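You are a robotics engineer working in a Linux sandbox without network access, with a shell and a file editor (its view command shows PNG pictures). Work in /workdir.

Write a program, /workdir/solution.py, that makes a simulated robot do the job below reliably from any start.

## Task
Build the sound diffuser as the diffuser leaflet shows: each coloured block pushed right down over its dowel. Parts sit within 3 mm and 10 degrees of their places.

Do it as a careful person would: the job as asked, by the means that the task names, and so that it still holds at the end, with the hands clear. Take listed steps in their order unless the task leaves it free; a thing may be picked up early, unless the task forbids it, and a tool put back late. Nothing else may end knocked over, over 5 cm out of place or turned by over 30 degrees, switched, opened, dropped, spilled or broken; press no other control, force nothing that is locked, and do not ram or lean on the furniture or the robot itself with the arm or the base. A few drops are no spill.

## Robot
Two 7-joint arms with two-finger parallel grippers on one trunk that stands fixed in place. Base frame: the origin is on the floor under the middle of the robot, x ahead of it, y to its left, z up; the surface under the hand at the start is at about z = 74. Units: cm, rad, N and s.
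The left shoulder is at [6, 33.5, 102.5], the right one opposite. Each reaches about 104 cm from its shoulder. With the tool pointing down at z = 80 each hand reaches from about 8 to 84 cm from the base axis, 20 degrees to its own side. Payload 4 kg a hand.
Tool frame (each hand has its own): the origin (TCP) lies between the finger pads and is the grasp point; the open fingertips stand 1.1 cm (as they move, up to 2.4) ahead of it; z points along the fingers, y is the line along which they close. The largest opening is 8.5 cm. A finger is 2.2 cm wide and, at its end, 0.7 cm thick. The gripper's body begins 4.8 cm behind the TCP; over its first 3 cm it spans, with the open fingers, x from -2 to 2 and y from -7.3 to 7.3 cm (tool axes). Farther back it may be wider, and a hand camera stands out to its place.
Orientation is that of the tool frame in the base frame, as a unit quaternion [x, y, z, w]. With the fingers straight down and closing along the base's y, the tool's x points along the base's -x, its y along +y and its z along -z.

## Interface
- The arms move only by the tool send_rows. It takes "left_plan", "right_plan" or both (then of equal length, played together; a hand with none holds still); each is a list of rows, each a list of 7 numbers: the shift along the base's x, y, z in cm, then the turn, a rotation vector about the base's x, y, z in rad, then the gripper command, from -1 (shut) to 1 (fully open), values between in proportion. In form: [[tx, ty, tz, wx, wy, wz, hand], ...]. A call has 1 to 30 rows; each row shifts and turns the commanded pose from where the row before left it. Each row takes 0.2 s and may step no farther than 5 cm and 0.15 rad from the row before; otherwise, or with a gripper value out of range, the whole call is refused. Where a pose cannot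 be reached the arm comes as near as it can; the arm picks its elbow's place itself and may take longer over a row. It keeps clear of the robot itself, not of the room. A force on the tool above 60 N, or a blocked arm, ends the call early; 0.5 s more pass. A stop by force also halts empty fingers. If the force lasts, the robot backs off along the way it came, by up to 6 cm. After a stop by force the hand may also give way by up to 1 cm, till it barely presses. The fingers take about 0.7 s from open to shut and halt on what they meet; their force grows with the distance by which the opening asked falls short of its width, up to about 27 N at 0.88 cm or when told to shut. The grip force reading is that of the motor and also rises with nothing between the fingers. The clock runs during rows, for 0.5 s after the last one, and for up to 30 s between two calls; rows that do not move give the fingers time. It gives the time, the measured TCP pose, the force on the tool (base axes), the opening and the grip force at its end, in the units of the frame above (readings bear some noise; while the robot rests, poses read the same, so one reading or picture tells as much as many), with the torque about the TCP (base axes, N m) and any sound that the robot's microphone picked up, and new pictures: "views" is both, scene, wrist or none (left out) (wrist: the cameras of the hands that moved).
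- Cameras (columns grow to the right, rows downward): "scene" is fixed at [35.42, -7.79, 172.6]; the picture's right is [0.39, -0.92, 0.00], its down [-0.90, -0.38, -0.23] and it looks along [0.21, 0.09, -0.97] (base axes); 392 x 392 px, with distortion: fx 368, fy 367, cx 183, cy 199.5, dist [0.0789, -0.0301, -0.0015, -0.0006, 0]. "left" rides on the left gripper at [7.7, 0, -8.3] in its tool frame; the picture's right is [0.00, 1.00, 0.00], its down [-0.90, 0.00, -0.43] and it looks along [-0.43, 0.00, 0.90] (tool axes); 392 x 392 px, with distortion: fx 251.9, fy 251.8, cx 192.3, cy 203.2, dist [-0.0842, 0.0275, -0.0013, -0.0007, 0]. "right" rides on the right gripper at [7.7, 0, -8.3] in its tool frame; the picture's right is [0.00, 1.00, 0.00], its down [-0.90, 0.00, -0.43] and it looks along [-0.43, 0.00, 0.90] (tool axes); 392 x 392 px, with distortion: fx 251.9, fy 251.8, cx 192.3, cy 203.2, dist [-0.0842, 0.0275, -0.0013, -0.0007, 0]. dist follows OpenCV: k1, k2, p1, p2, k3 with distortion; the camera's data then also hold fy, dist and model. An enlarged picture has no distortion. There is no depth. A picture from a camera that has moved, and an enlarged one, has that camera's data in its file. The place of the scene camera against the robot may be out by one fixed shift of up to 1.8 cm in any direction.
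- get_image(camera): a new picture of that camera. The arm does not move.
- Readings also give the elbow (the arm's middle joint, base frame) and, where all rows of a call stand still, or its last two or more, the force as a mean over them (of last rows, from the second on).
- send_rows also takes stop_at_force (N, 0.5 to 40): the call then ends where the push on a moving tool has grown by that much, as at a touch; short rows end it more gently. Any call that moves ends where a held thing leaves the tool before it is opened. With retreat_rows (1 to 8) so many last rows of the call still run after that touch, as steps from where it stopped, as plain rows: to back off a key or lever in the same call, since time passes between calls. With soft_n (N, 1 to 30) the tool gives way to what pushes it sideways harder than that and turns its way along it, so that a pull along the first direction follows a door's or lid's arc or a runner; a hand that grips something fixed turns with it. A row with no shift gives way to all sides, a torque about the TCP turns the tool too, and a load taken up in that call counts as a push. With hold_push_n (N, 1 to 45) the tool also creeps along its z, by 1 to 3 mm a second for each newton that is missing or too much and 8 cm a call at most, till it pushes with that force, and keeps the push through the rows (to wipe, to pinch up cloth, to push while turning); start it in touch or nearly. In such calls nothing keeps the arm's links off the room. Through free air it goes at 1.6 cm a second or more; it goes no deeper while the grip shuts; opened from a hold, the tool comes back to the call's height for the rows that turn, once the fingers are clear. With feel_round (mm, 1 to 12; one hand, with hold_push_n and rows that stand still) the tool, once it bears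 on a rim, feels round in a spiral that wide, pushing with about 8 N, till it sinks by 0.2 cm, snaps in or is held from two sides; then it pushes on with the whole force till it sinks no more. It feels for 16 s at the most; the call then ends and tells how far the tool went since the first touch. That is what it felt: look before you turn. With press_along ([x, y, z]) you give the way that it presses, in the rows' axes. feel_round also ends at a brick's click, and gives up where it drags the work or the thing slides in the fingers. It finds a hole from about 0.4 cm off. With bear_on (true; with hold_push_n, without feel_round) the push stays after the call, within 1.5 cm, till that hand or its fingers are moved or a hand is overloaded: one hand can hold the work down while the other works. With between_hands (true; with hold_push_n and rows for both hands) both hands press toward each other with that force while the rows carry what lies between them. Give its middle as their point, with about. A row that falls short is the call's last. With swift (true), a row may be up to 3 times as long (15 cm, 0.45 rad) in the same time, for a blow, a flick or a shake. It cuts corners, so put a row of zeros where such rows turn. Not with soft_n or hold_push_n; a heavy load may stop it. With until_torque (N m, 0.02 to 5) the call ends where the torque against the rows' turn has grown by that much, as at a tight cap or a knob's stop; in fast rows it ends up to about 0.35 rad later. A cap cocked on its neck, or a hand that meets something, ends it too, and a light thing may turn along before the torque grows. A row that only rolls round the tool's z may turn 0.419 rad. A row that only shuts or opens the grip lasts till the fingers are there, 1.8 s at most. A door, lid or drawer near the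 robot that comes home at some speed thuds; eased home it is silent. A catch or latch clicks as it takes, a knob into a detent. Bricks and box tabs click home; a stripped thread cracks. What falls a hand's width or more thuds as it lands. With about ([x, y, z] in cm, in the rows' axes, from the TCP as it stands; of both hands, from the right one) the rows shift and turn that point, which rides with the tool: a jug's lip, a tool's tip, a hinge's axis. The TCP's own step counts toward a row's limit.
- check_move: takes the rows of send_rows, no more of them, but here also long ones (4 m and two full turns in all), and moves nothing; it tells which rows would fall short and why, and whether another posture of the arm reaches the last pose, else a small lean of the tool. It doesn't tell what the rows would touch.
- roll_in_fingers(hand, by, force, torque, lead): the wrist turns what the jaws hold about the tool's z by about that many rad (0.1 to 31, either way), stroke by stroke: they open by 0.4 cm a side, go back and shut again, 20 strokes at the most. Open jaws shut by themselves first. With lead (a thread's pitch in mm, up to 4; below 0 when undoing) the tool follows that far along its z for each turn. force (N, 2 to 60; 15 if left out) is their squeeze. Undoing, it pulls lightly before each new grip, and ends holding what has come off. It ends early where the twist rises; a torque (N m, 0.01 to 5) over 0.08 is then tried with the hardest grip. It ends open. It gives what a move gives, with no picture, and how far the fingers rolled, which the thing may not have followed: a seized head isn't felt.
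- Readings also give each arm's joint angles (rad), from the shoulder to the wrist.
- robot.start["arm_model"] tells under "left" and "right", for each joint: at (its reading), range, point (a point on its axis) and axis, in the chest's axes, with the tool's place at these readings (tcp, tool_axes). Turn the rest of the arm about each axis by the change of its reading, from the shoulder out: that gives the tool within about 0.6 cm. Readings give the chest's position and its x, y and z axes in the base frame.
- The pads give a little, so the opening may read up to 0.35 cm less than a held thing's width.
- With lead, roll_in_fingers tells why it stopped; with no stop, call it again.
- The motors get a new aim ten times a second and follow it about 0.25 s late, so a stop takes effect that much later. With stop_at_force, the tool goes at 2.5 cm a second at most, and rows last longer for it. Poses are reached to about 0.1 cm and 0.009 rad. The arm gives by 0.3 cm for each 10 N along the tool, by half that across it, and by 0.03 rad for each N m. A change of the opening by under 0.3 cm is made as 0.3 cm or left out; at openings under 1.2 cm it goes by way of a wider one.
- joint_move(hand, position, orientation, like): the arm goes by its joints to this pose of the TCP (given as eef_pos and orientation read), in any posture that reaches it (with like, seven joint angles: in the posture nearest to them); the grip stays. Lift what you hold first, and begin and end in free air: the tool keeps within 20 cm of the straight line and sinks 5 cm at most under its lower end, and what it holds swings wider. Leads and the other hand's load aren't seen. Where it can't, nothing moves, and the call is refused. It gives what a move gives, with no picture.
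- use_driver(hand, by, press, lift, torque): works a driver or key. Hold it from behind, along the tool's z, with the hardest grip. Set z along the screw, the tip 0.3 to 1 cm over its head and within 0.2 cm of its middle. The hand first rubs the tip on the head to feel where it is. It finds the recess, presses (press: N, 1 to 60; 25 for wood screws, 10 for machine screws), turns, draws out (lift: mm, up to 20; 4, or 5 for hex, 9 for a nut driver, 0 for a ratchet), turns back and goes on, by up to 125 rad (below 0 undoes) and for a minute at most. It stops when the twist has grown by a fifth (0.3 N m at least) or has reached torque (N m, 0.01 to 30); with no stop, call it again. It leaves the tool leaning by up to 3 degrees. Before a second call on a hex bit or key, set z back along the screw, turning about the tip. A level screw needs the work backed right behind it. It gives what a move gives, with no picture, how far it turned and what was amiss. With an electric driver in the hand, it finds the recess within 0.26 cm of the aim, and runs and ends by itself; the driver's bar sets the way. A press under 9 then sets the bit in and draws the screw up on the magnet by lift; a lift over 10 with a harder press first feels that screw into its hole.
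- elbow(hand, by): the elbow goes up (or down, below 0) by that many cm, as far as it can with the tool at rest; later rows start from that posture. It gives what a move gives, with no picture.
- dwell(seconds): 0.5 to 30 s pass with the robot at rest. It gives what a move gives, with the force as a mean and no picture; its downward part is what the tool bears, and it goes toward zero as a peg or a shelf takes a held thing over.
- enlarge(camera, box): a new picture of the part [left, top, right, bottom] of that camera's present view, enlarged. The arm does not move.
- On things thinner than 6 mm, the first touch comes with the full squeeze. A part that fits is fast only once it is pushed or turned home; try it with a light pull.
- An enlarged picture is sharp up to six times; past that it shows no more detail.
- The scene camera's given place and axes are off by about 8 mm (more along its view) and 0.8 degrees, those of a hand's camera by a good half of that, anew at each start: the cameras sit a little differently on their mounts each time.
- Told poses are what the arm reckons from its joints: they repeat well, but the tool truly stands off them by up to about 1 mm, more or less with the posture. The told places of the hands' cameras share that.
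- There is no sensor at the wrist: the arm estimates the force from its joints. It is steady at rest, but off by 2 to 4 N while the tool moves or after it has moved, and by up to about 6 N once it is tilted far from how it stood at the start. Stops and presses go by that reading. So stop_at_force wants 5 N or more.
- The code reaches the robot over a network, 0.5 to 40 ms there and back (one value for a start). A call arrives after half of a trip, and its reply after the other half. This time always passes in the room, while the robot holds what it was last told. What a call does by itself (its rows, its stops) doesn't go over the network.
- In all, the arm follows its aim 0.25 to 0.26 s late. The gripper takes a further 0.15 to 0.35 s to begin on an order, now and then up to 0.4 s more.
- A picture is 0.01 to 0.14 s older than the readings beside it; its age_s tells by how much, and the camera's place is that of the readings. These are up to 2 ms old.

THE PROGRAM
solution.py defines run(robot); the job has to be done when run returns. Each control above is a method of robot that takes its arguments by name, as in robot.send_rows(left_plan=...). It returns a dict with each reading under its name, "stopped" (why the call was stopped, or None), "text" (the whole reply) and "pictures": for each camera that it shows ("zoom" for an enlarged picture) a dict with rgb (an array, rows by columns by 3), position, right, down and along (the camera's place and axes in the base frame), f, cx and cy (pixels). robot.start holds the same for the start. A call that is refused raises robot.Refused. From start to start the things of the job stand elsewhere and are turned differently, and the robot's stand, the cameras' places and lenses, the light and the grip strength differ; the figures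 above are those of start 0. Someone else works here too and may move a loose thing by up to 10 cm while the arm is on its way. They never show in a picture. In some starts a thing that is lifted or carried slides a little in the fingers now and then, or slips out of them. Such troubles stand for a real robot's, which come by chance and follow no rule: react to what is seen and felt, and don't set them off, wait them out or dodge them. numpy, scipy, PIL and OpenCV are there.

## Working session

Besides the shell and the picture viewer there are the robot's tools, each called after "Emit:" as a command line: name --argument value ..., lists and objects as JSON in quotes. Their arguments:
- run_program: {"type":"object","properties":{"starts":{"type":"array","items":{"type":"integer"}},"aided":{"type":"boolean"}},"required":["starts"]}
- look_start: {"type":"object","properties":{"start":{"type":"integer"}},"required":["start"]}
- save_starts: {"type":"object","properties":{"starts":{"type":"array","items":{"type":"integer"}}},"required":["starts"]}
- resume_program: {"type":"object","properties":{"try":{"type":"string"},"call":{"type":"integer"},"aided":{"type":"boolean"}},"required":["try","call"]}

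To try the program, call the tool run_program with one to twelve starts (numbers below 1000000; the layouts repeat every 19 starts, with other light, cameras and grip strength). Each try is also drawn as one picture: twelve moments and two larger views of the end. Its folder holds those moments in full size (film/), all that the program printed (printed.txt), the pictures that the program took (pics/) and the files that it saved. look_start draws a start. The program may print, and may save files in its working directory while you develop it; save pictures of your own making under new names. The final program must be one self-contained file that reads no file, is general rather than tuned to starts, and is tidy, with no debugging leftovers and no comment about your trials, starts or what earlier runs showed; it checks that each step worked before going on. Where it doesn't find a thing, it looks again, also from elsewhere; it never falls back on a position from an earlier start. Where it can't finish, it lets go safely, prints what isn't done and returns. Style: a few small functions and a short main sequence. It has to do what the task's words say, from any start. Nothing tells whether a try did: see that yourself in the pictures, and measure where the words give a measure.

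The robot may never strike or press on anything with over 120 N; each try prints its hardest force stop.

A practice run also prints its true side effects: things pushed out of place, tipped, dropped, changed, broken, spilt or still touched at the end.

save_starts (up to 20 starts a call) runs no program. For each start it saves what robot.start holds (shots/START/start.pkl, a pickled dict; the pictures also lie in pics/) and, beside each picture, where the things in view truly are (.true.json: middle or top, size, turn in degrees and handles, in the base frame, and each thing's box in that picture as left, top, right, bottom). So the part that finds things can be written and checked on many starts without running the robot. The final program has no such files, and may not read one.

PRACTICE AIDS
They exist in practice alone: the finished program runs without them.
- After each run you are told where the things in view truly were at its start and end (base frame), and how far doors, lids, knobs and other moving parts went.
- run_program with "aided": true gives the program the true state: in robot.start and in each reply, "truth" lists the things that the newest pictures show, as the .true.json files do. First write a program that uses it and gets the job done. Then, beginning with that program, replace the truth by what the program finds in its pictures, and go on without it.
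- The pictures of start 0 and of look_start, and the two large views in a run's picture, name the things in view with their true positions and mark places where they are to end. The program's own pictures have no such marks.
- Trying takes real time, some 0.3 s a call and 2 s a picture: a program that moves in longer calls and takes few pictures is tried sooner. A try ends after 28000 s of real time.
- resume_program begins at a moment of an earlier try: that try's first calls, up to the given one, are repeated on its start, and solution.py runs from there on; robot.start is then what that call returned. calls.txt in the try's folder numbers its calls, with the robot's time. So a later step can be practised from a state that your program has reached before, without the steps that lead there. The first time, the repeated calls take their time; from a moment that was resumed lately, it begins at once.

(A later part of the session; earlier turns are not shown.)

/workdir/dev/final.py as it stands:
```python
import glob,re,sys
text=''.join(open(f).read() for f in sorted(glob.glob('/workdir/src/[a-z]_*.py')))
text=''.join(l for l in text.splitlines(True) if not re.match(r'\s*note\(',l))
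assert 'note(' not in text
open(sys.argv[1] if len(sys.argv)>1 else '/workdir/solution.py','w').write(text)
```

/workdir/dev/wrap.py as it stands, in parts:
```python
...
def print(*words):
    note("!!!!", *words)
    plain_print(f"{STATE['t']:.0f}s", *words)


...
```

View /tmp/a.png

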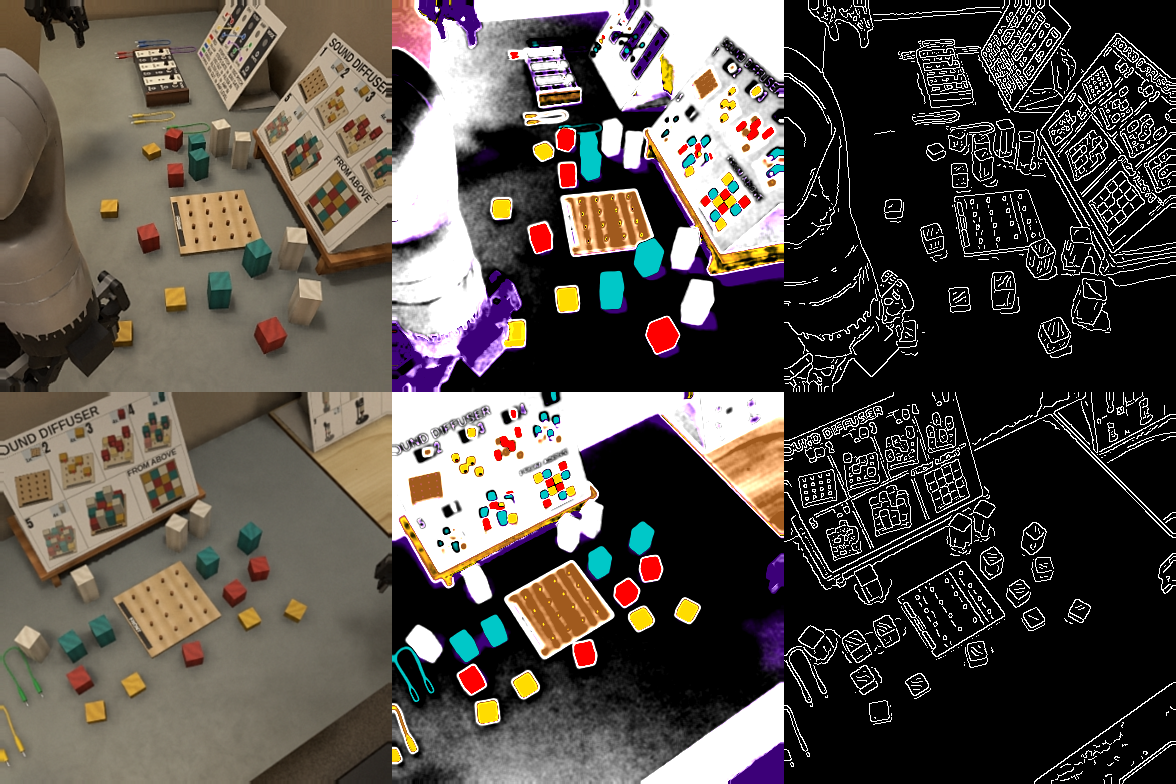

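```bash
cd /workdir && python dev/final.py && python -c "import solution" && grep -n "note\b\|truth\|open(\|pickle\|print(" solution.py; export OMP_NUM_THREADS=1; timeout 300 python dev/t7.py 3 | tail -4
```

```text
845:        """Take note of a loose block if one of its colour is missing and there is room for it."""
954:    """Take note of whether the cell's block sits right down on the board, if the views show that."""
981:    """Take note of the missing blocks that the views show. Far from the board it takes a better match."""
1429:            print(trouble)
1435:    print(f"not done: no block sits in these cells (column, row): {empty}" if empty else "the diffuser is built")
3 white [ 81. -26.] axis [ 0.1 -1. ] None ['shove[-7.  1.]5s', 'wl', 'wS'] reach 0 stand-ok 0 board-ok 0
teal (array([1, 2]), array([3, 5]))
white (array([1, 2, 3]), array([2, 3, 1]))
```

Emit:
run_program --starts '[100,101,102,103,104,105,106,107,108,109]' --aided false

```text
start 100: the program ran to its end; ended at 679 s after 390 calls; force stops 0; side effects: none; picture: runs/020_start100/film.png
truly, at the start (base frame, cm): diffuser backboard middle [72.7, -2.7, 75.3], turned 87.0 degrees; yellow block middle [38.5, 13.2, 75.2], turned -97.0 degrees; yellow block middle [49.5, 8.2, 75.2], turned -4.0 degrees; yellow block middle [40.8, -9.9, 75.2], turned -75.0 degrees; yellow block middle [48.7, -30.2, 75.2], turned 154.0 degrees; red block middle [57.4, 28.8, 76.5], turned -128.0 degrees; red block middle [58.8, 16.0, 76.5], turned -89.0 degrees; red block middle [55.9, -9.8, 76.5], turned -91.0 degrees; red block middle [58.0, -22.1, 76.5], turned -87.0 degrees; teal block middle [70.2, 25.0, 77.7], turned -94.0 degrees; teal block middle [65.7, 16.4, 77.7],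 turned -116.0 degrees; teal block middle [65.4, -16.4, 77.7], turned -96.0 degrees; teal block middle [67.4, -27.8, 77.7], turned -65.0 degrees; white block middle [76.8, 21.1, 79.0], turned 171.0 degrees; white block middle [73.9, 14.6, 79.0], turned -101.0 degrees; white block middle [75.1, -17.3, 79.0], turned -121.0 degrees
truly, at the end (base frame, cm): diffuser backboard middle [72.5, -2.6, 75.3], turned 87.0 degrees; yellow block middle [69.8, -0.4, 76.4], turned -93.0 degrees; yellow block middle [78.4, 3.3, 76.4], turned -3.0 degrees; yellow block middle [73.8, -4.8, 76.4], turned -95.0 degrees; yellow block middle [65.3, -8.5, 76.4], turned 87.0 degrees; red block middle [65.9, 4.0, 77.7], turned 177.0 degrees; red block middle [73.9, -0.6, 77.7], turned -93.0 degrees; red block middle [69.6, -4.6, 77.7], turned -93.0 degrees; red block middle [77.7, -9.1, 77.7], turned -93.0 degrees; teal block middle [70.0, 3.7, 78.9], turned -93.0 degrees; teal block middle [78.1, -0.9, 78.9], turned -93.0 degrees; teal block middle [65.4, -4.4, 78.9], turned -93.0 degrees; teal block middle [73.5, -9.0, 78.9], turned -3.0 degrees; white block middle [74.2, 3.5, 80.2], turned 177.0 degrees; white block middle [65.7, -0.2, 80.2], turned -93.0 degrees; white block middle [77.9, -5.0, 80.2], turned -94.0 degrees
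the diffuser is built

start 101: the program ran to its end; ended at 595 s after 346 calls; force stops 0; side effects: none; picture: runs/020_start101/film.png
truly, at the start (base frame, cm): diffuser backboard middle [64.0, -1.2, 75.3], turned 175.0 degrees; yellow block middle [42.2, 21.9, 75.2], turned -15.0 degrees; yellow block middle [50.1, 16.8, 75.2], turned -95.0 degrees; yellow block middle [47.9, -8.3, 75.2], turned -66.0 degrees; yellow block middle [50.0, -34.1, 75.2], turned -43.0 degrees; red block middle [58.6, 22.8, 76.5], turned -80.0 degrees; red block middle [47.0, 3.9, 76.5], turned -72.0 degrees; red block middle [59.0, -16.7, 76.5], turned -83.0 degrees; red block middle [49.5, -23.4, 76.5], turned -97.0 degrees; teal block middle [66.5, 24.0, 77.7], turned -104.0 degrees; teal block middle [66.4, 16.0, 77.7], turned -94.0 degrees; teal block middle [65.6, -17.4, 77.7], turned -95.0 degrees; teal block middle [67.6, -24.3, 77.7], turned -94.0 degrees; white block middle [78.7, 27.1, 79.0], turned -137.0 degrees; white block middle [74.3, 14.6, 79.0], turned -115.0 degrees; white block middle [78.1, -19.4, 79.0], turned -92.0 degrees
truly, at the end (base frame, cm): diffuser backboard middle [63.9, -1.2, 75.3], turned 175.0 degrees; yellow block middle [69.5, -8.6, 76.4], turned -5.0 degrees; yellow block middle [58.2, 4.9, 76.4], turned -95.0 degrees; yellow block middle [66.1, 0.0, 76.4], turned -95.0 degrees; yellow block middle [61.6, -3.8, 76.4], turned -5.0 degrees; red block middle [70.7, 3.7, 77.7], turned -95.0 degrees; red block middle [62.0, 0.4, 77.7], turned -95.0 degrees; red block middle [65.8, -4.1, 77.7], turned -95.0 degrees; red block middle [57.1, -7.5, 77.7], turned -95.0 degrees; teal block middle [62.4, 4.5, 78.9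], turned 175.0 degrees; teal block middle [70.3, -0.4, 78.9], turned -95.0 degrees; teal block middle [57.5, -3.4, 78.9], turned -5.0 degrees; teal block middle [65.4, -8.3, 78.9], turned -5.0 degrees; white block middle [66.5, 4.1, 80.2], turned 176.0 degrees; white block middle [57.9, 0.8, 80.2], turned 175.0 degrees; white block middle [69.9, -4.6, 80.2], turned -95.0 degrees
the diffuser is built

start 102: the program ran to its end; ended at 638 s after 383 calls; force stops 0; side effects: none; picture: runs/020_start102/film.png
truly, at the start (base frame, cm): diffuser backboard middle [66.0, -1.4, 75.3], turned -85.0 degrees; yellow block middle [44.1, 17.7, 75.2], turned -67.0 degrees; yellow block middle [52.8, 18.8, 75.2], turned -119.0 degrees; yellow block middle [51.8, -18.6, 75.2], turned -83.0 degrees; yellow block middle [52.3, -24.7, 75.2], turned -178.0 degrees; red block middle [65.1, 29.4, 76.5], turned -1.0 degrees; red block middle [47.4, 3.1, 76.5], turned -105.0 degrees; red block middle [58.7, -21.0, 76.5], turned -99.0 degrees; red block middle [64.9, -25.2, 76.5], turned -172.0 degrees; teal block middle [67.9, 22.4, 77.7], turned -91.0 degrees; teal block middle [68.8, 15.5, 77.7], turned -84.0 degrees; teal block middle [70.9, -17.3, 77.7], turned -106.0 degrees; teal block middle [72.0, -26.7, 77.7], turned -69.0 degrees; white block middle [75.4, 24.6, 79.0], turned -71.0 degrees; white block middle [76.4, 15.5, 79.0], turned -106.0 degrees; white block middle [77.5, -19.4, 79.0], turned -106.0 degrees
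truly, at the end (base frame, cm): diffuser backboard middle [65.8, -1.3, 75.3], turned -85.0 degrees; yellow block middle [64.2, 0.6, 76.4], turned -84.0 degrees; yellow block middle [72.1, 5.4, 76.4], turned -85.0 degrees; yellow block middle [68.7, -3.1, 76.4], turned -84.0 degrees; yellow block middle [60.8, -8.0, 76.4], turned -174.0 degrees; red block middle [59.7, 4.3, 77.7], turned -85.0 degrees; red block middle [64.6, -3.5, 77.7], turned -85.0 degrees; red block middle [68.3, 1.0, 77.7], turned -85.0 degrees; red block middle [73.2, -7.0, 77.7], turned -174.0 degrees; teal block middle [72.5, 1.3, 78.9], turned -85.0 degrees; teal block middle [63.8, 4.7, 78.9], turned -85.0 degrees; teal block middle [69.1, -7.3, 78.9], turned -84.0 degrees; teal block middle [60.4, -3.9, 78.9], turned 6.0 degrees; white block middle [60.1, 0.2, 80.2], turned -85.0 degrees; white block middle [68.0, 5.1, 80.2], turned -85.0 degrees; white block middle [72.9, -2.8, 80.2], turned -85.0 degrees
the fingers missed the teal block
the diffuser is built

start 103: the program ran to its end; ended at 540 s after 323 calls; force stops 0; side effects: none; picture: runs/020_start103/film.png
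truly, at the start (base frame, cm): diffuser backboard middle [49.5, -0.4, 75.3], turned 175.0 degrees; yellow block middle [46.8, 18.7, 75.2], turned -83.0 degrees; yellow block middle [56.4, 17.7, 75.2], turned -113.0 degrees; yellow block middle [50.8, -16.8, 75.2], turned -93.0 degrees; yellow block middle [58.8, -17.7, 75.2], turned -77.0 degrees; red block middle [64.0, 22.6, 76.5], turned -109.0 degrees; red block middle [63.3, 14.5, 76.5], turned -77.0 degrees; red block middle [66.5, -13.0, 76.5], turned -108.0 degrees; red block middle [62.9, -25.9, 76.5], turned -81.0 degrees; teal block middle [70.6, 20.2, 77.7], turned -81.0 degrees; teal block middle [65.3, 7.0, 77.7], turned -129.0 degrees; teal block middle [75.6, -12.1, 77.7], turned -65.0 degrees; teal block middle [70.8, -20.1, 77.7], turned -51.0 degrees; white block middle [78.7, 20.8, 79.0], turned -86.0 degrees; white block middle [76.1, 10.9, 79.0], turned 2.0 degrees; white block middle [71.6, -4.4, 79.0], turned 16.0 degrees
truly, at the end (base frame, cm): diffuser backboard middle [49.4, -0.4, 75.3], turned 175.0 degrees; yellow block middle [43.7, 5.7, 76.4], turned -95.0 degrees; yellow block middle [51.7, 0.8, 76.4], turned -95.0 degrees; yellow block middle [47.1, -3.0, 76.4], turned -95.0 degrees; yellow block middle [55.0, -7.8, 76.4], turned -96.0 degrees; red block middle [47.5, 1.2, 77.7], turned -95.0 degrees; red block middle [56.2, 4.6, 77.7], turned 175.0 degrees; red block middle [51.2, -3.3, 77.7], turned -95.0 degrees; red block middle [42.7, -6.7, 77.7], turned -5.0 degrees; teal block middle [47.9, 5.4, 78.9], turned -95.0 degrees; teal block middle [55.7, 0.5, 78.9], turned 175.0 degrees; teal block middle [43.0, -2.5, 78.9], turned 85.0 degrees; teal block middle [50.9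, -7.4, 78.9], turned -5.0 degrees; white block middle [43.3, 1.6, 80.2], turned -95.0 degrees; white block middle [52.0, 5.0, 80.2], turned -5.0 degrees; white block middle [55.4, -3.6, 80.2], turned -5.0 degrees
the diffuser is built

start 104: the program ran to its end; ended at 689 s after 406 calls; force stops 0; side effects: none; picture: runs/020_start104/film.png
truly, at the start (base frame, cm): diffuser backboard middle [44.2, 10.2, 75.3], turned -90.0 degrees; yellow block middle [45.7, 33.3, 75.2], turned -102.0 degrees; yellow block middle [59.8, 21.9, 75.2], turned -82.0 degrees; yellow block middle [49.5, -5.0, 75.2], turned -76.0 degrees; yellow block middle [49.6, -13.8, 75.2], turned -93.0 degrees; red block middle [63.2, 39.0, 76.5], turned 95.0 degrees; red block middle [64.6, 12.2, 76.5], turned 16.0 degrees; red block middle [64.0, -6.7, 76.5], turned -111.0 degrees; red block middle [58.2, -13.5, 76.5], turned -103.0 degrees; teal block middle [60.3, 28.9, 77.7], turned -85.0 degrees; teal block middle [70.2, 27.3, 77.7], turned -113.0 degrees; teal block middle [75.7, -0.8, 77.7], turned -84.0 degrees; teal block middle [68.1, -17.0, 77.7], turned -105.0 degrees; white block middle [82.4, 36.6, 79.0], turned 64.0 degrees; white block middle [77.1, 20.3, 79.0], turned -118.0 degrees; white block middle [62.5, 4.4, 79.0], turned -118.0 degrees
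truly, at the end (base frame, cm): diffuser backboard middle [44.0, 10.1, 75.3], turned -90.0 degrees; yellow block middle [42.6, 12.2, 76.4], turned -90.0 degrees; yellow block middle [50.9, 16.3, 76.4], turned 180.0 degrees; yellow block middle [46.7, 8.1, 76.4], turned -90.0 degrees; yellow block middle [38.5, 3.9, 76.4], turned -89.0 degrees; red block middle [38.4, 16.3, 77.7], turned 0.0 degrees; red block middle [46.8, 12.2, 77.7], turned -90.0 degrees; red block middle [50.9, 3.9, 77.7], turned -90.0 degrees; red block middle [42.6, 8.1, 77.7], turned -90.0 degrees; teal block middle [42.6, 16.3, 78.9], turned -90.0 degrees; teal block middle [50.9, 12.2, 78.9], turned 180.0 degrees; teal block middle [46.7, 3.9, 78.9], turned -90.0 degrees; teal block middle [38.4, 8.0, 78.9], turned -90.0 degrees; white block middle [46.7, 16.3, 80.2], turned -90.0 degrees; white block middle [38.5, 12.2, 80.2], turned 90.0 degrees; white block middle [42.6, 3.9, 80.2], turned 180.0 degrees
the fingers missed the red block
the diffuser is built

start 105: the program ran to its end; ended at 548 s after 327 calls; force stops 0; side effects: none; picture: runs/020_start105/film.png
truly, at the start (base frame, cm): diffuser backboard middle [66.5, -1.4, 75.3], turned -91.0 degrees; yellow block middle [45.5, 23.1, 75.2], turned -114.0 degrees; yellow block middle [44.6, -0.6, 75.2], turned -94.0 degrees; yellow block middle [54.5, -18.0, 75.2], turned 175.0 degrees; yellow block middle [49.7, -26.1, 75.2], turned -91.0 degrees; red block middle [59.9, 22.4, 76.5], turned -99.0 degrees; red block middle [50.0, 5.2, 76.5], turned -91.0 degrees; red block middle [60.9, -18.0, 76.5], turned -105.0 degrees; red block middle [59.2, -28.1, 76.5], turned -118.0 degrees; teal block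 middle [69.6, 26.4, 77.7], turned -74.0 degrees; teal block middle [66.5, 17.6, 77.7], turned -77.0 degrees; teal block middle [67.8, -16.8, 77.7], turned -112.0 degrees; teal block middle [74.3, -27.2, 77.7], turned -66.0 degrees; white block middle [76.2, 22.8, 79.0], turned 16.0 degrees; white block middle [77.1, 15.7, 79.0], turned -74.0 degrees; white block middle [75.9, -16.6, 79.0], turned -83.0 degrees
truly, at the end (base frame, cm): diffuser backboard middle [66.4, -1.3, 75.3], turned -91.0 degrees; yellow block middle [73.4, 4.8, 76.4], turned -91.0 degrees; yellow block middle [65.0, 0.8, 76.4], turned -91.0 degrees; yellow block middle [60.8, -7.4, 76.4], turned 179.0 degrees; yellow block middle [69.1, -3.4, 76.4], turned -91.0 degrees; red block middle [69.2, 0.7, 77.7], turned -91.0 degrees; red block middle [61.0, 5.0, 77.7], turned -91.0 degrees; red block middle [65.0, -3.3, 77.7], turned -91.0 degrees; red block middle [73.2, -7.6, 77.7], turned -91.0 degrees; teal block middle [73.4, 0.7, 78.9], turned -91.0 degrees; teal block middle [65.1, 4.9, 78.9], turned -91.0 degrees; teal block middle [60.9, -3.3, 78.9], turned -91.0 degrees; teal block middle [69.1, -7.6, 78.9], turned -1.0 degrees; white block middle [60.9, 0.9, 80.2], turned -1.0 degrees; white block middle [69.3, 4.8, 80.2], turned -91.0 degrees; white block middle [73.3, -3.5, 80.2], turned -91.0 degrees
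the diffuser is built

start 106: the program ran to its end; ended at 600 s after 345 calls; force stops 0; side effects: none; picture: runs/020_start106/film.png
truly, at the start (base frame, cm): diffuser backboard middle [61.7, -6.1, 75.3], turned -89.0 degrees; yellow block middle [46.7, 19.2, 75.2], turned -122.0 degrees; yellow block middle [46.9, 11.9, 75.2], turned -100.0 degrees; yellow block middle [44.8, -21.2, 75.2], turned -118.0 degrees; yellow block middle [50.0, -31.2, 75.2], turned 58.0 degrees; red block middle [54.6, 17.2, 76.5], turned -117.0 degrees; red block middle [64.7, 9.2, 76.5], turned -74.0 degrees; red block middle [58.6, -21.7, 76.5], turned -85.0 degrees; red block middle [59.1, -29.3, 76.5], turned 156.0 degrees; teal block middle [65.5, 19.1, 77.7], turned 69.0 degrees; teal block middle [77.4, -3.4, 77.7], turned -171.0 degrees; teal block middle [65.5, -21.0, 77.7], turned 149.0 degrees; teal block middle [67.4, -30.9, 77.7], turned -67.0 degrees; white block middle [74.2, 21.8, 79.0], turned -82.0 degrees; white block middle [74.6, 13.8, 79.0], turned -127.0 degrees; white block middle [73.5, -19.6, 79.0], turned -76.0 degrees
truly, at the end (base frame, cm): diffuser backboard middle [61.7, -6.0, 75.3], turned -89.0 degrees; yellow block middle [68.4, 0.3, 76.4], turned -89.0 degrees; yellow block middle [60.2, -4.0, 76.4], turned 1.0 degrees; yellow block middle [56.2, -12.4, 76.4], turned -89.0 degrees; yellow block middle [64.5, -8.0, 76.4], turned 91.0 degrees; red block middle [56.0, 0.1, 77.7], turned -179.0 degrees; red block middle [64.4, -3.9, 77.7], turned -89.0 degrees; red block middle [60.3, -8.1, 77.7], turned -89.0 degrees; red block middle [68.7, -12.2, 77.7], turned 91.0 degrees; teal block middle [60.2, 0.1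, 78.9], turned 1.0 degrees; teal block middle [68.6, -3.8, 78.9], turned -179.0 degrees; teal block middle [64.6, -12.2, 78.9], turned -179.0 degrees; teal block middle [56.2, -8.2, 78.9], turned 1.0 degrees; white block middle [64.3, 0.2, 80.2], turned -89.0 degrees; white block middle [56.1, -4.0, 80.2], turned -179.0 degrees; white block middle [68.6, -8.0, 80.2], turned -89.0 degrees
the diffuser is built

start 107: the program ran to its end; ended at 847 s after 500 calls; force stops 0; side effects: none; picture: runs/020_start107/film.png
truly, at the start (base frame, cm): diffuser backboard middle [55.5, -11.0, 75.3], turned 179.0 degrees; yellow block middle [40.3, 8.2, 75.2], turned 4.0 degrees; yellow block middle [54.4, 10.8, 75.2], turned -79.0 degrees; yellow block middle [52.5, -25.2, 75.2], turned -74.0 degrees; yellow block middle [40.3, -21.3, 75.2], turned -110.0 degrees; red block middle [60.8, 13.9, 76.5], turned -80.0 degrees; red block middle [61.9, 3.3, 76.5], turned 115.0 degrees; red block middle [69.0, -19.4, 76.5], turned -79.0 degrees; red block middle [60.5, -25.5, 76.5], turned -110.0 degrees; teal block middle [67.6, 9.8, 77.7], turned -90.0 degrees; teal block middle [73.6, 2.8, 77.7], turned 38.0 degrees; teal block middle [69.3, -26.0, 77.7], turned -119.0 degrees; teal block middle [67.5, -35.1, 77.7], turned -61.0 degrees; white block middle [74.7, 11.4, 79.0], turned 157.0 degrees; white block middle [77.9, -5.0, 79.0], turned -117.0 degrees; white block middle [78.0, -22.5, 79.0], turned -71.0 degrees
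truly, at the end (base frame, cm): diffuser backboard middle [55.4, -11.0, 75.3], turned 179.0 degrees; yellow block middle [57.5, -9.7, 76.4], turned -2.0 degrees; yellow block middle [49.3, -5.3, 76.4], turned -91.0 degrees; yellow block middle [61.5, -18.1, 76.4], turned -92.0 degrees; yellow block middle [53.3, -13.7, 76.4], turned -92.0 degrees; red block middle [53.3, -9.6, 77.7], turned -91.0 degrees; red block middle [61.7, -5.7, 77.7], turned 88.0 degrees; red block middle [57.4, -13.8, 77.7], turned -2.0 degrees; red block middle [49.0, -17.8, 77.7], turned -91.0 degrees; teal block middle [53.4, -5.4, 78.9], turned -91.0 degrees; teal block middle [49.1, -13.7, 78.9], turned -180.0 degrees; teal block middle [61.7, -9.8, 78.9], turned -92.0 degrees; teal block middle [57.3, -18.0, 78.9], turned -2.0 degrees; white block middle [57.6, -5.5, 80.2], turned 88.0 degrees; white block middle [61.5, -14.0, 80.2], turned -91.0 degrees; white block middle [49.2, -9.5, 80.2], turned 180.0 degrees
the white block slipped out of the fingers
the white block slipped out of the fingers
the fingers met something above the white block
the diffuser is built

start 108: the program ran to its end; ended at 674 s after 413 calls; force stops 0; side effects: none; picture: runs/020_start108/film.png
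truly, at the start (base frame, cm): diffuser backboard middle [61.2, -3.1, 75.3], turned -90.0 degrees; yellow block middle [45.0, 16.3, 75.2], turned -101.0 degrees; yellow block middle [53.4, 15.7, 75.2], turned -70.0 degrees; yellow block middle [43.6, -4.2, 75.2], turned -67.0 degrees; yellow block middle [55.7, -33.1, 75.2], turned 16.0 degrees; red block middle [58.1, 27.1, 76.5], turned -107.0 degrees; red block middle [66.7, 16.0, 76.5], turned -42.0 degrees; red block middle [61.6, -16.9, 76.5], turned -87.0 degrees; red block middle [49.3, -23.1, 76.5], turned 148.0 degrees; teal block middle [67.7, 23.2, 77.7], turned -71.0 degrees; teal block middle [76.4, 5.1, 77.7], turned -71.0 degrees; teal block middle [68.4, -18.2, 77.7], turned -82.0 degrees; teal block middle [69.2, -26.3, 77.7], turned -67.0 degrees; white block middle [74.7, 23.4, 79.0], turned 157.0 degrees; white block middle [76.7, 15.5, 79.0], turned -99.0 degrees; white block middle [75.7, -8.7, 79.0], turned -104.0 degrees
truly, at the end (base frame, cm): diffuser backboard middle [61.1, -3.0, 75.3], turned -90.0 degrees; yellow block middle [59.7, -1.0, 76.4], turned -90.0 degrees; yellow block middle [68.1, 3.2, 76.4], turned -90.0 degrees; yellow block middle [55.6, -9.2, 76.4], turned -90.0 degrees; yellow block middle [63.9, -5.1, 76.4], turned 90.0 degrees; red block middle [55.5, 3.2, 77.7], turned 180.0 degrees; red block middle [63.9, -1.0, 77.7], turned -90.0 degrees; red block middle [68.0, -9.2, 77.7], turned -90.0 degrees; red block middle [59.7, -5.1, 77.7], turned 180.0 degrees; teal block middle [59.7, 3.2, 78.9], turned -90.0 degrees; teal block middle [68.0, -1.0, 78.9], turned -90.0 degrees; teal block middle [63.9, -9.3, 78.9], turned -90.0 degrees; teal block middle [55.6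, -5.1, 78.9], turned 0.0 degrees; white block middle [63.9, 3.2, 80.2], turned 90.0 degrees; white block middle [55.6, -0.9, 80.2], turned -90.0 degrees; white block middle [59.7, -9.2, 80.2], turned 0.0 degrees
the fingers missed the red block
the white block slipped out of the fingers
the diffuser is built

start 109: the program ran to its end; ended at 642 s after 369 calls; force stops 0; side effects: none; picture: runs/020_start109/film.png
truly, at the start (base frame, cm): diffuser backboard middle [70.7, -5.2, 75.3], turned -86.0 degrees; yellow block middle [55.9, 18.5, 75.2], turned 149.0 degrees; yellow block middle [47.9, 1.0, 75.2], turned -117.0 degrees; yellow block middle [53.1, -22.7, 75.2], turned -96.0 degrees; yellow block middle [55.5, -33.2, 75.2], turned -70.0 degrees; red block middle [65.4, 18.2, 76.5], turned -169.0 degrees; red block middle [56.5, 3.3, 76.5], turned -81.0 degrees; red block middle [55.5, -9.1, 76.5], turned 75.0 degrees; red block middle [67.1, -26.1, 76.5], turned -69.0 degrees; teal block middle [73.6, 17.3, 77.7], turned -91.0 degrees; teal block middle [71.4, 9.5, 77.7], turned -102.0 degrees; teal block middle [71.7, -19.2, 77.7], turned -104.0 degrees; teal block middle [72.4, -33.4, 77.7], turned -103.0 degrees; white block middle [73.6, 23.4, 79.0], turned 77.0 degrees; white block middle [82.1, 11.2, 79.0], turned -77.0 degrees; white block middle [79.8, -18.7, 79.0], turned -98.0 degrees
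truly, at the end (base frame, cm): diffuser backboard middle [70.5, -5.3, 75.3], turned -86.0 degrees; yellow block middle [77.0, 1.3, 76.4], turned -176.0 degrees; yellow block middle [69.0, -3.4, 76.4], turned -86.0 degrees; yellow block middle [73.4, -7.2, 76.4], turned -85.0 degrees; yellow block middle [65.4, -12.0, 76.4], turned 4.0 degrees; red block middle [64.5, 0.5, 77.7], turned -176.0 degrees; red block middle [73.1, -3.0, 77.7], turned -85.0 degrees; red block middle [69.2, -7.5, 77.7], turned 95.0 degrees; red block middle [77.8, -11.1, 77.7], turned -86.0 degrees; teal block middle [65.1, -7.8, 78.9], turned -86.0 degrees; teal block middle [68.7, 0.8, 78.9], turned -86.0 degrees; teal block middle [73.7, -11.4, 78.9], turned -86.0 degrees; teal block middle [77.2, -2.8, 78.9], turned -86.0 degrees; white block middle [64.8, -3.7, 80.2], turned 94.0 degrees; white block middle [72.8, 1.0, 80.2], turned -86.0 degrees; white block middle [69.5, -11.7, 80.2], turned -85.0 degrees
the diffuser is built
```

```bash
cd /workdir && ls runs/020_start100 runs/020_start100/film; ls runs/020_start100/pics | tail -8; tail -5 runs/020_start100/calls.txt | cut -c1-200
```

```text
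runs/020_start100:
calls.txt
film
film.png
pics
printed.txt
solution.py

runs/020_start100/film:
00_0s.png
01_15s.png
02_48s.png
03_70s.png
04_103s.png
05_154s.png
06_225s.png
07_311s.png
08_431s.png
09_510s.png
10_598s.png
11_679s.png
426_right.json
426_right.png
429_right.json
429_right.png
432_right.json
432_right.png
435_right.json
435_right.png
386 660.1 s send_rows
387 660.3 s check_move
388 662.4 s send_rows
389 663.1 s send_rows
390 678.7 s send_rows
```

View /workdir/runs/020_start107/film.png

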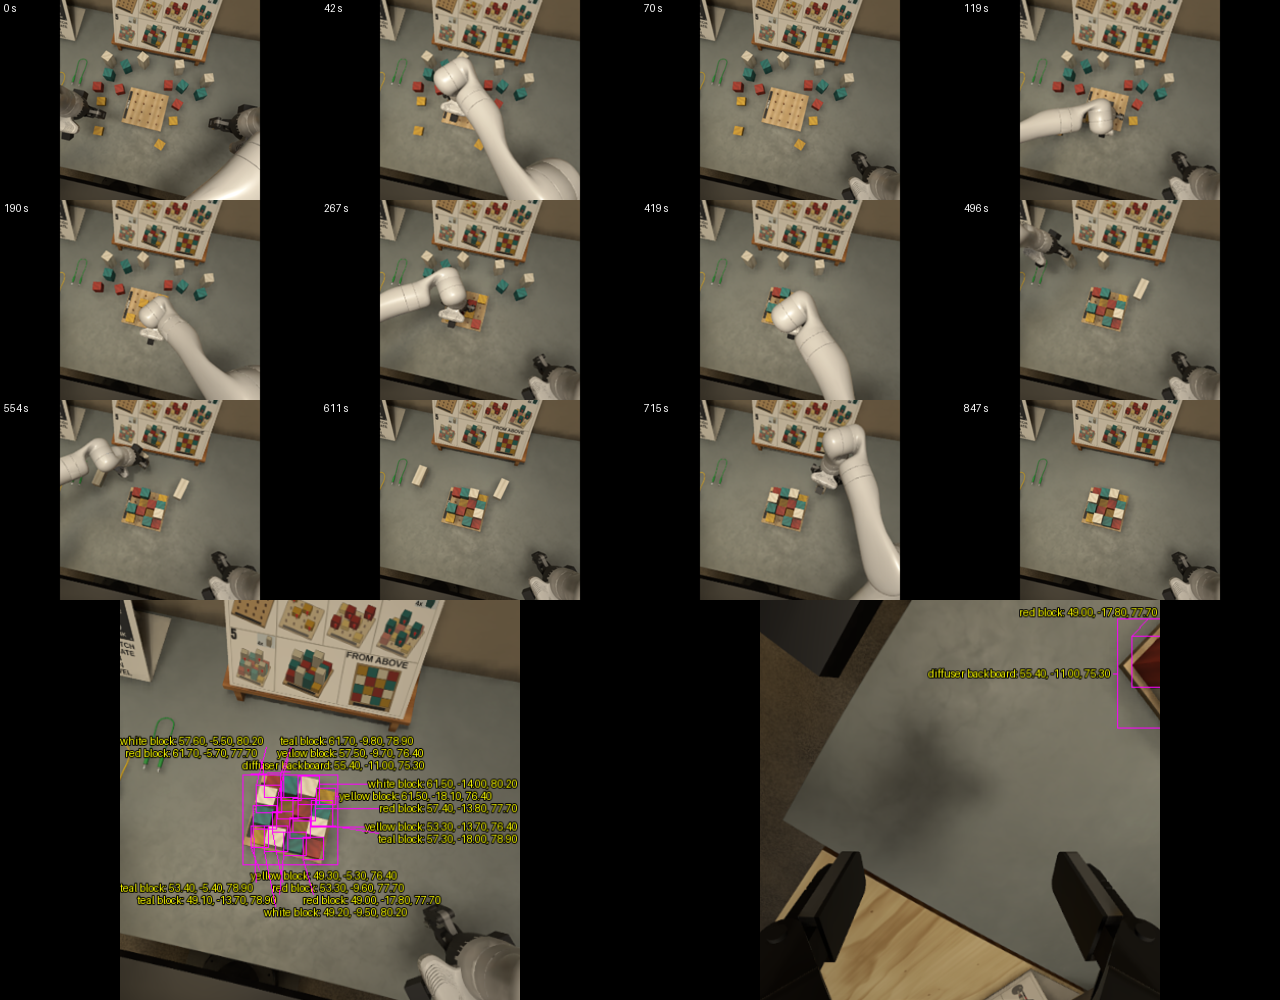

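```bash
cd /workdir && cat > dev/measure.py <<'E'
import numpy as np,sys
# board x y yaw | 4 yellow | 4 red | 4 teal | 3 white  (x y yaw; heights as listed: 76.4 77.7 78.9 80.2)
def check(name,txt):
    v=np.array(txt.replace('|',' ').split(),float).reshape(-1,3); b,P=v[0],v[1:]
    a=np.radians(b[2]); R=np.array([[np.cos(a),-np.sin(a)],[np.sin(a),np.cos(a)]]); L=(P[:,:2]-b[:2])@R-[0,0.7]
    idx=np.rint(L/4.175+1.5).astype(int); err=np.linalg.norm(L-(idx-1.5)*4.175,axis=1); yaw=np.abs((P[:,2]-b[2]+45)%90-45)
    g=[['.']*4 for _ in range(4)]
    for (c,r),k in zip(idx,'yyyyrrrrttttwww'): g[3-r][c]=k
    print(name,'/'.join(''.join(r) for r in g),'max off %.2f cm, max turn %.0f deg'%(err.max(),yaw.max()))
for l in open(sys.argv[1]):
    if l.strip(): check(*l.split(':'))
E
cat > /tmp/e20.txt <<'E'
100: 72.5 -2.6 87 | 69.8 -0.4 -93 78.4 3.3 -3 73.8 -4.8 -95 65.3 -8.5 87 | 65.9 4.0 177 73.9 -0.6 -93 69.6 -4.6 -93 77.7 -9.1 -93 | 70.0 3.7 -93 78.1 -0.9 -93 65.4 -4.4 -93 73.5 -9.0 -3 | 74.2 3.5 177 65.7 -0.2 -93 77.9 -5.0 -94
101: 63.9 -1.2 175 | 69.5 -8.6 -5 58.2 4.9 -95 66.1 0 -95 61.6 -3.8 -5 | 70.7 3.7 -95 62 0.4 -95 65.8 -4.1 -95 57.1 -7.5 -95 | 62.4 4.5 175 70.3 -0.4 -95 57.5 -3.4 -5 65.4 -8.3 -5 | 66.5 4.1 176 57.9 0.8 175 69.9 -4.6 -95
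102: 65.8 -1.3 -85 | 64.2 0.6 -84 72.1 5.4 -85 68.7 -3.1 -84 60.8 -8 -174 | 59.7 4.3 -85 64.6 -3.5 -85 68.3 1 -85 73.2 -7 -174 | 72.5 1.3 -85 63.8 4.7 -85 69.1 -7.3 -84 60.4 -3.9 6 | 60.1 0.2 -85 68 5.1 -85 72.9 -2.8 -85
103: 49.4 -0.4 175 | 43.7 5.7 -95 51.7 0.8 -95 47.1 -3 -95 55 -7.8 -96 | 47.5 1.2 -95 56.2 4.6 175 51.2 -3.3 -95 42.7 -6.7 -5 | 47.9 5.4 -95 55.7 0.5 175 43 -2.5 85 50.9 -7.4 -5 | 43.3 1.6 -95 52 5 -5 55.4 -3.6 -5
104: 44 10.1 -90 | 42.6 12.2 -90 50.9 16.3 180 46.7 8.1 -90 38.5 3.9 -89 | 38.4 16.3 0 46.8 12.2 -90 50.9 3.9 -90 42.6 8.1 -90 | 42.6 16.3 -90 50.9 12.2 180 46.7 3.9 -90 38.4 8 -90 | 46.7 16.3 -90 38.5 12.2 90 42.6 3.9 180
105: 66.4 -1.3 -91 | 73.4 4.8 -91 65 0.8 -91 60.8 -7.4 179 69.1 -3.4 -91 | 69.2 0.7 -91 61 5 -91 65 -3.3 -91 73.2 -7.6 -91 | 73.4 0.7 -91 65.1 4.9 -91 60.9 -3.3 -91 69.1 -7.6 -1 | 60.9 0.9 -1 69.3 4.8 -91 73.3 -3.5 -91
106: 61.7 -6 -89 | 68.4 0.3 -89 60.2 -4 1 56.2 -12.4 -89 64.5 -8 91 | 56 0.1 -179 64.4 -3.9 -89 60.3 -8.1 -89 68.7 -12.2 91 | 60.2 0.1 1 68.6 -3.8 -179 64.6 -12.2 -179 56.2 -8.2 1 | 64.3 0.2 -89 56.1 -4 -179 68.6 -8 -89
107: 55.4 -11 179 | 57.5 -9.7 -2 49.3 -5.3 -91 61.5 -18.1 -92 53.3 -13.7 -92 | 53.3 -9.6 -91 61.7 -5.7 88 57.4 -13.8 -2 49 -17.8 -91 | 53.4 -5.4 -91 49.1 -13.7 -180 61.7 -9.8 -92 57.3 -18 -2 | 57.6 -5.5 88 61.5 -14 -91 49.2 -9.5 180
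108: 61.1 -3 -90 | 59.7 -1 -90 68.1 3.2 -90 55.6 -9.2 -90 63.9 -5.1 90 | 55.5 3.2 180 63.9 -1 -90 68 -9.2 -90 59.7 -5.1 180 | 59.7 3.2 -90 68 -1 -90 63.9 -9.3 -90 55.6 -5.1 0 | 63.9 3.2 90 55.6 -0.9 -90 59.7 -9.2 0
109: 70.5 -5.3 -86 | 77 1.3 -176 69 -3.4 -86 73.4 -7.2 -85 65.4 -12 4 | 64.5 0.5 -176 73.1 -3 -85 69.2 -7.5 95 77.8 -11.1 -86 | 65.1 -7.8 -86 68.7 0.8 -86 73.7 -11.4 -86 77.2 -2.8 -86 | 64.8 -3.7 94 72.8 1 -86 69.5 -11.7 -85
E
python dev/measure.py /tmp/e20.txt
cat > dev/ends.py <<'E'
import cv2,glob,sys,numpy as np
ims=[]
for d in sorted(glob.glob(f'/workdir/runs/{sys.argv[1]}_start*')):
    im=cv2.imread(sorted(glob.glob(d+'/pics/*.png'))[-2]); im=cv2.resize(im[0:330,31:361],(300,300),interpolation=cv2.INTER_AREA)
    cv2.putText(im,d.split('start')[1],(4,18),0,0.6,(0,255,255),2); ims.append(im)
z=cv2.imread(sorted(glob.glob(d+'/pics/*zoom*.png'))[0]); ims.append(cv2.resize(z,(300,300)))
ims+=[ims[0]*0]*(-len(ims)%4)
cv2.imwrite('/tmp/a.png',np.vstack([np.hstack(ims[i:i+4]) for i in range(0,len(ims),4)]))
E
python dev/ends.py 020
```

```text
100 ytwr/.ryt/tyrw/rwty max off 0.11 cm, max turn 2 deg
101 yt.r/wryt/tyrw/rwty max off 0.14 cm, max turn 1 deg
102 ytwr/wryt/tyr./rwty max off 0.17 cm, max turn 1 deg
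103 yt.r/wryt/tyrw/rwty max off 0.17 cm, max turn 1 deg
104 yt.r/wryt/tyrw/rwty max off 0.12 cm, max turn 1 deg
105 ytwr/wryt/tyr./rwty max off 0.11 cm, max turn 0 deg
106 ytwr/wryt/tyr./rwty max off 0.17 cm, max turn 0 deg
107 yt.r/wryt/tyrw/rwty max off 0.16 cm, max turn 1 deg
108 yt.r/wryt/tyrw/rwty max off 0.11 cm, max turn 0 deg
109 yt.r/wryt/tyrw/rwty max off 0.15 cm, max turn 1 deg
```

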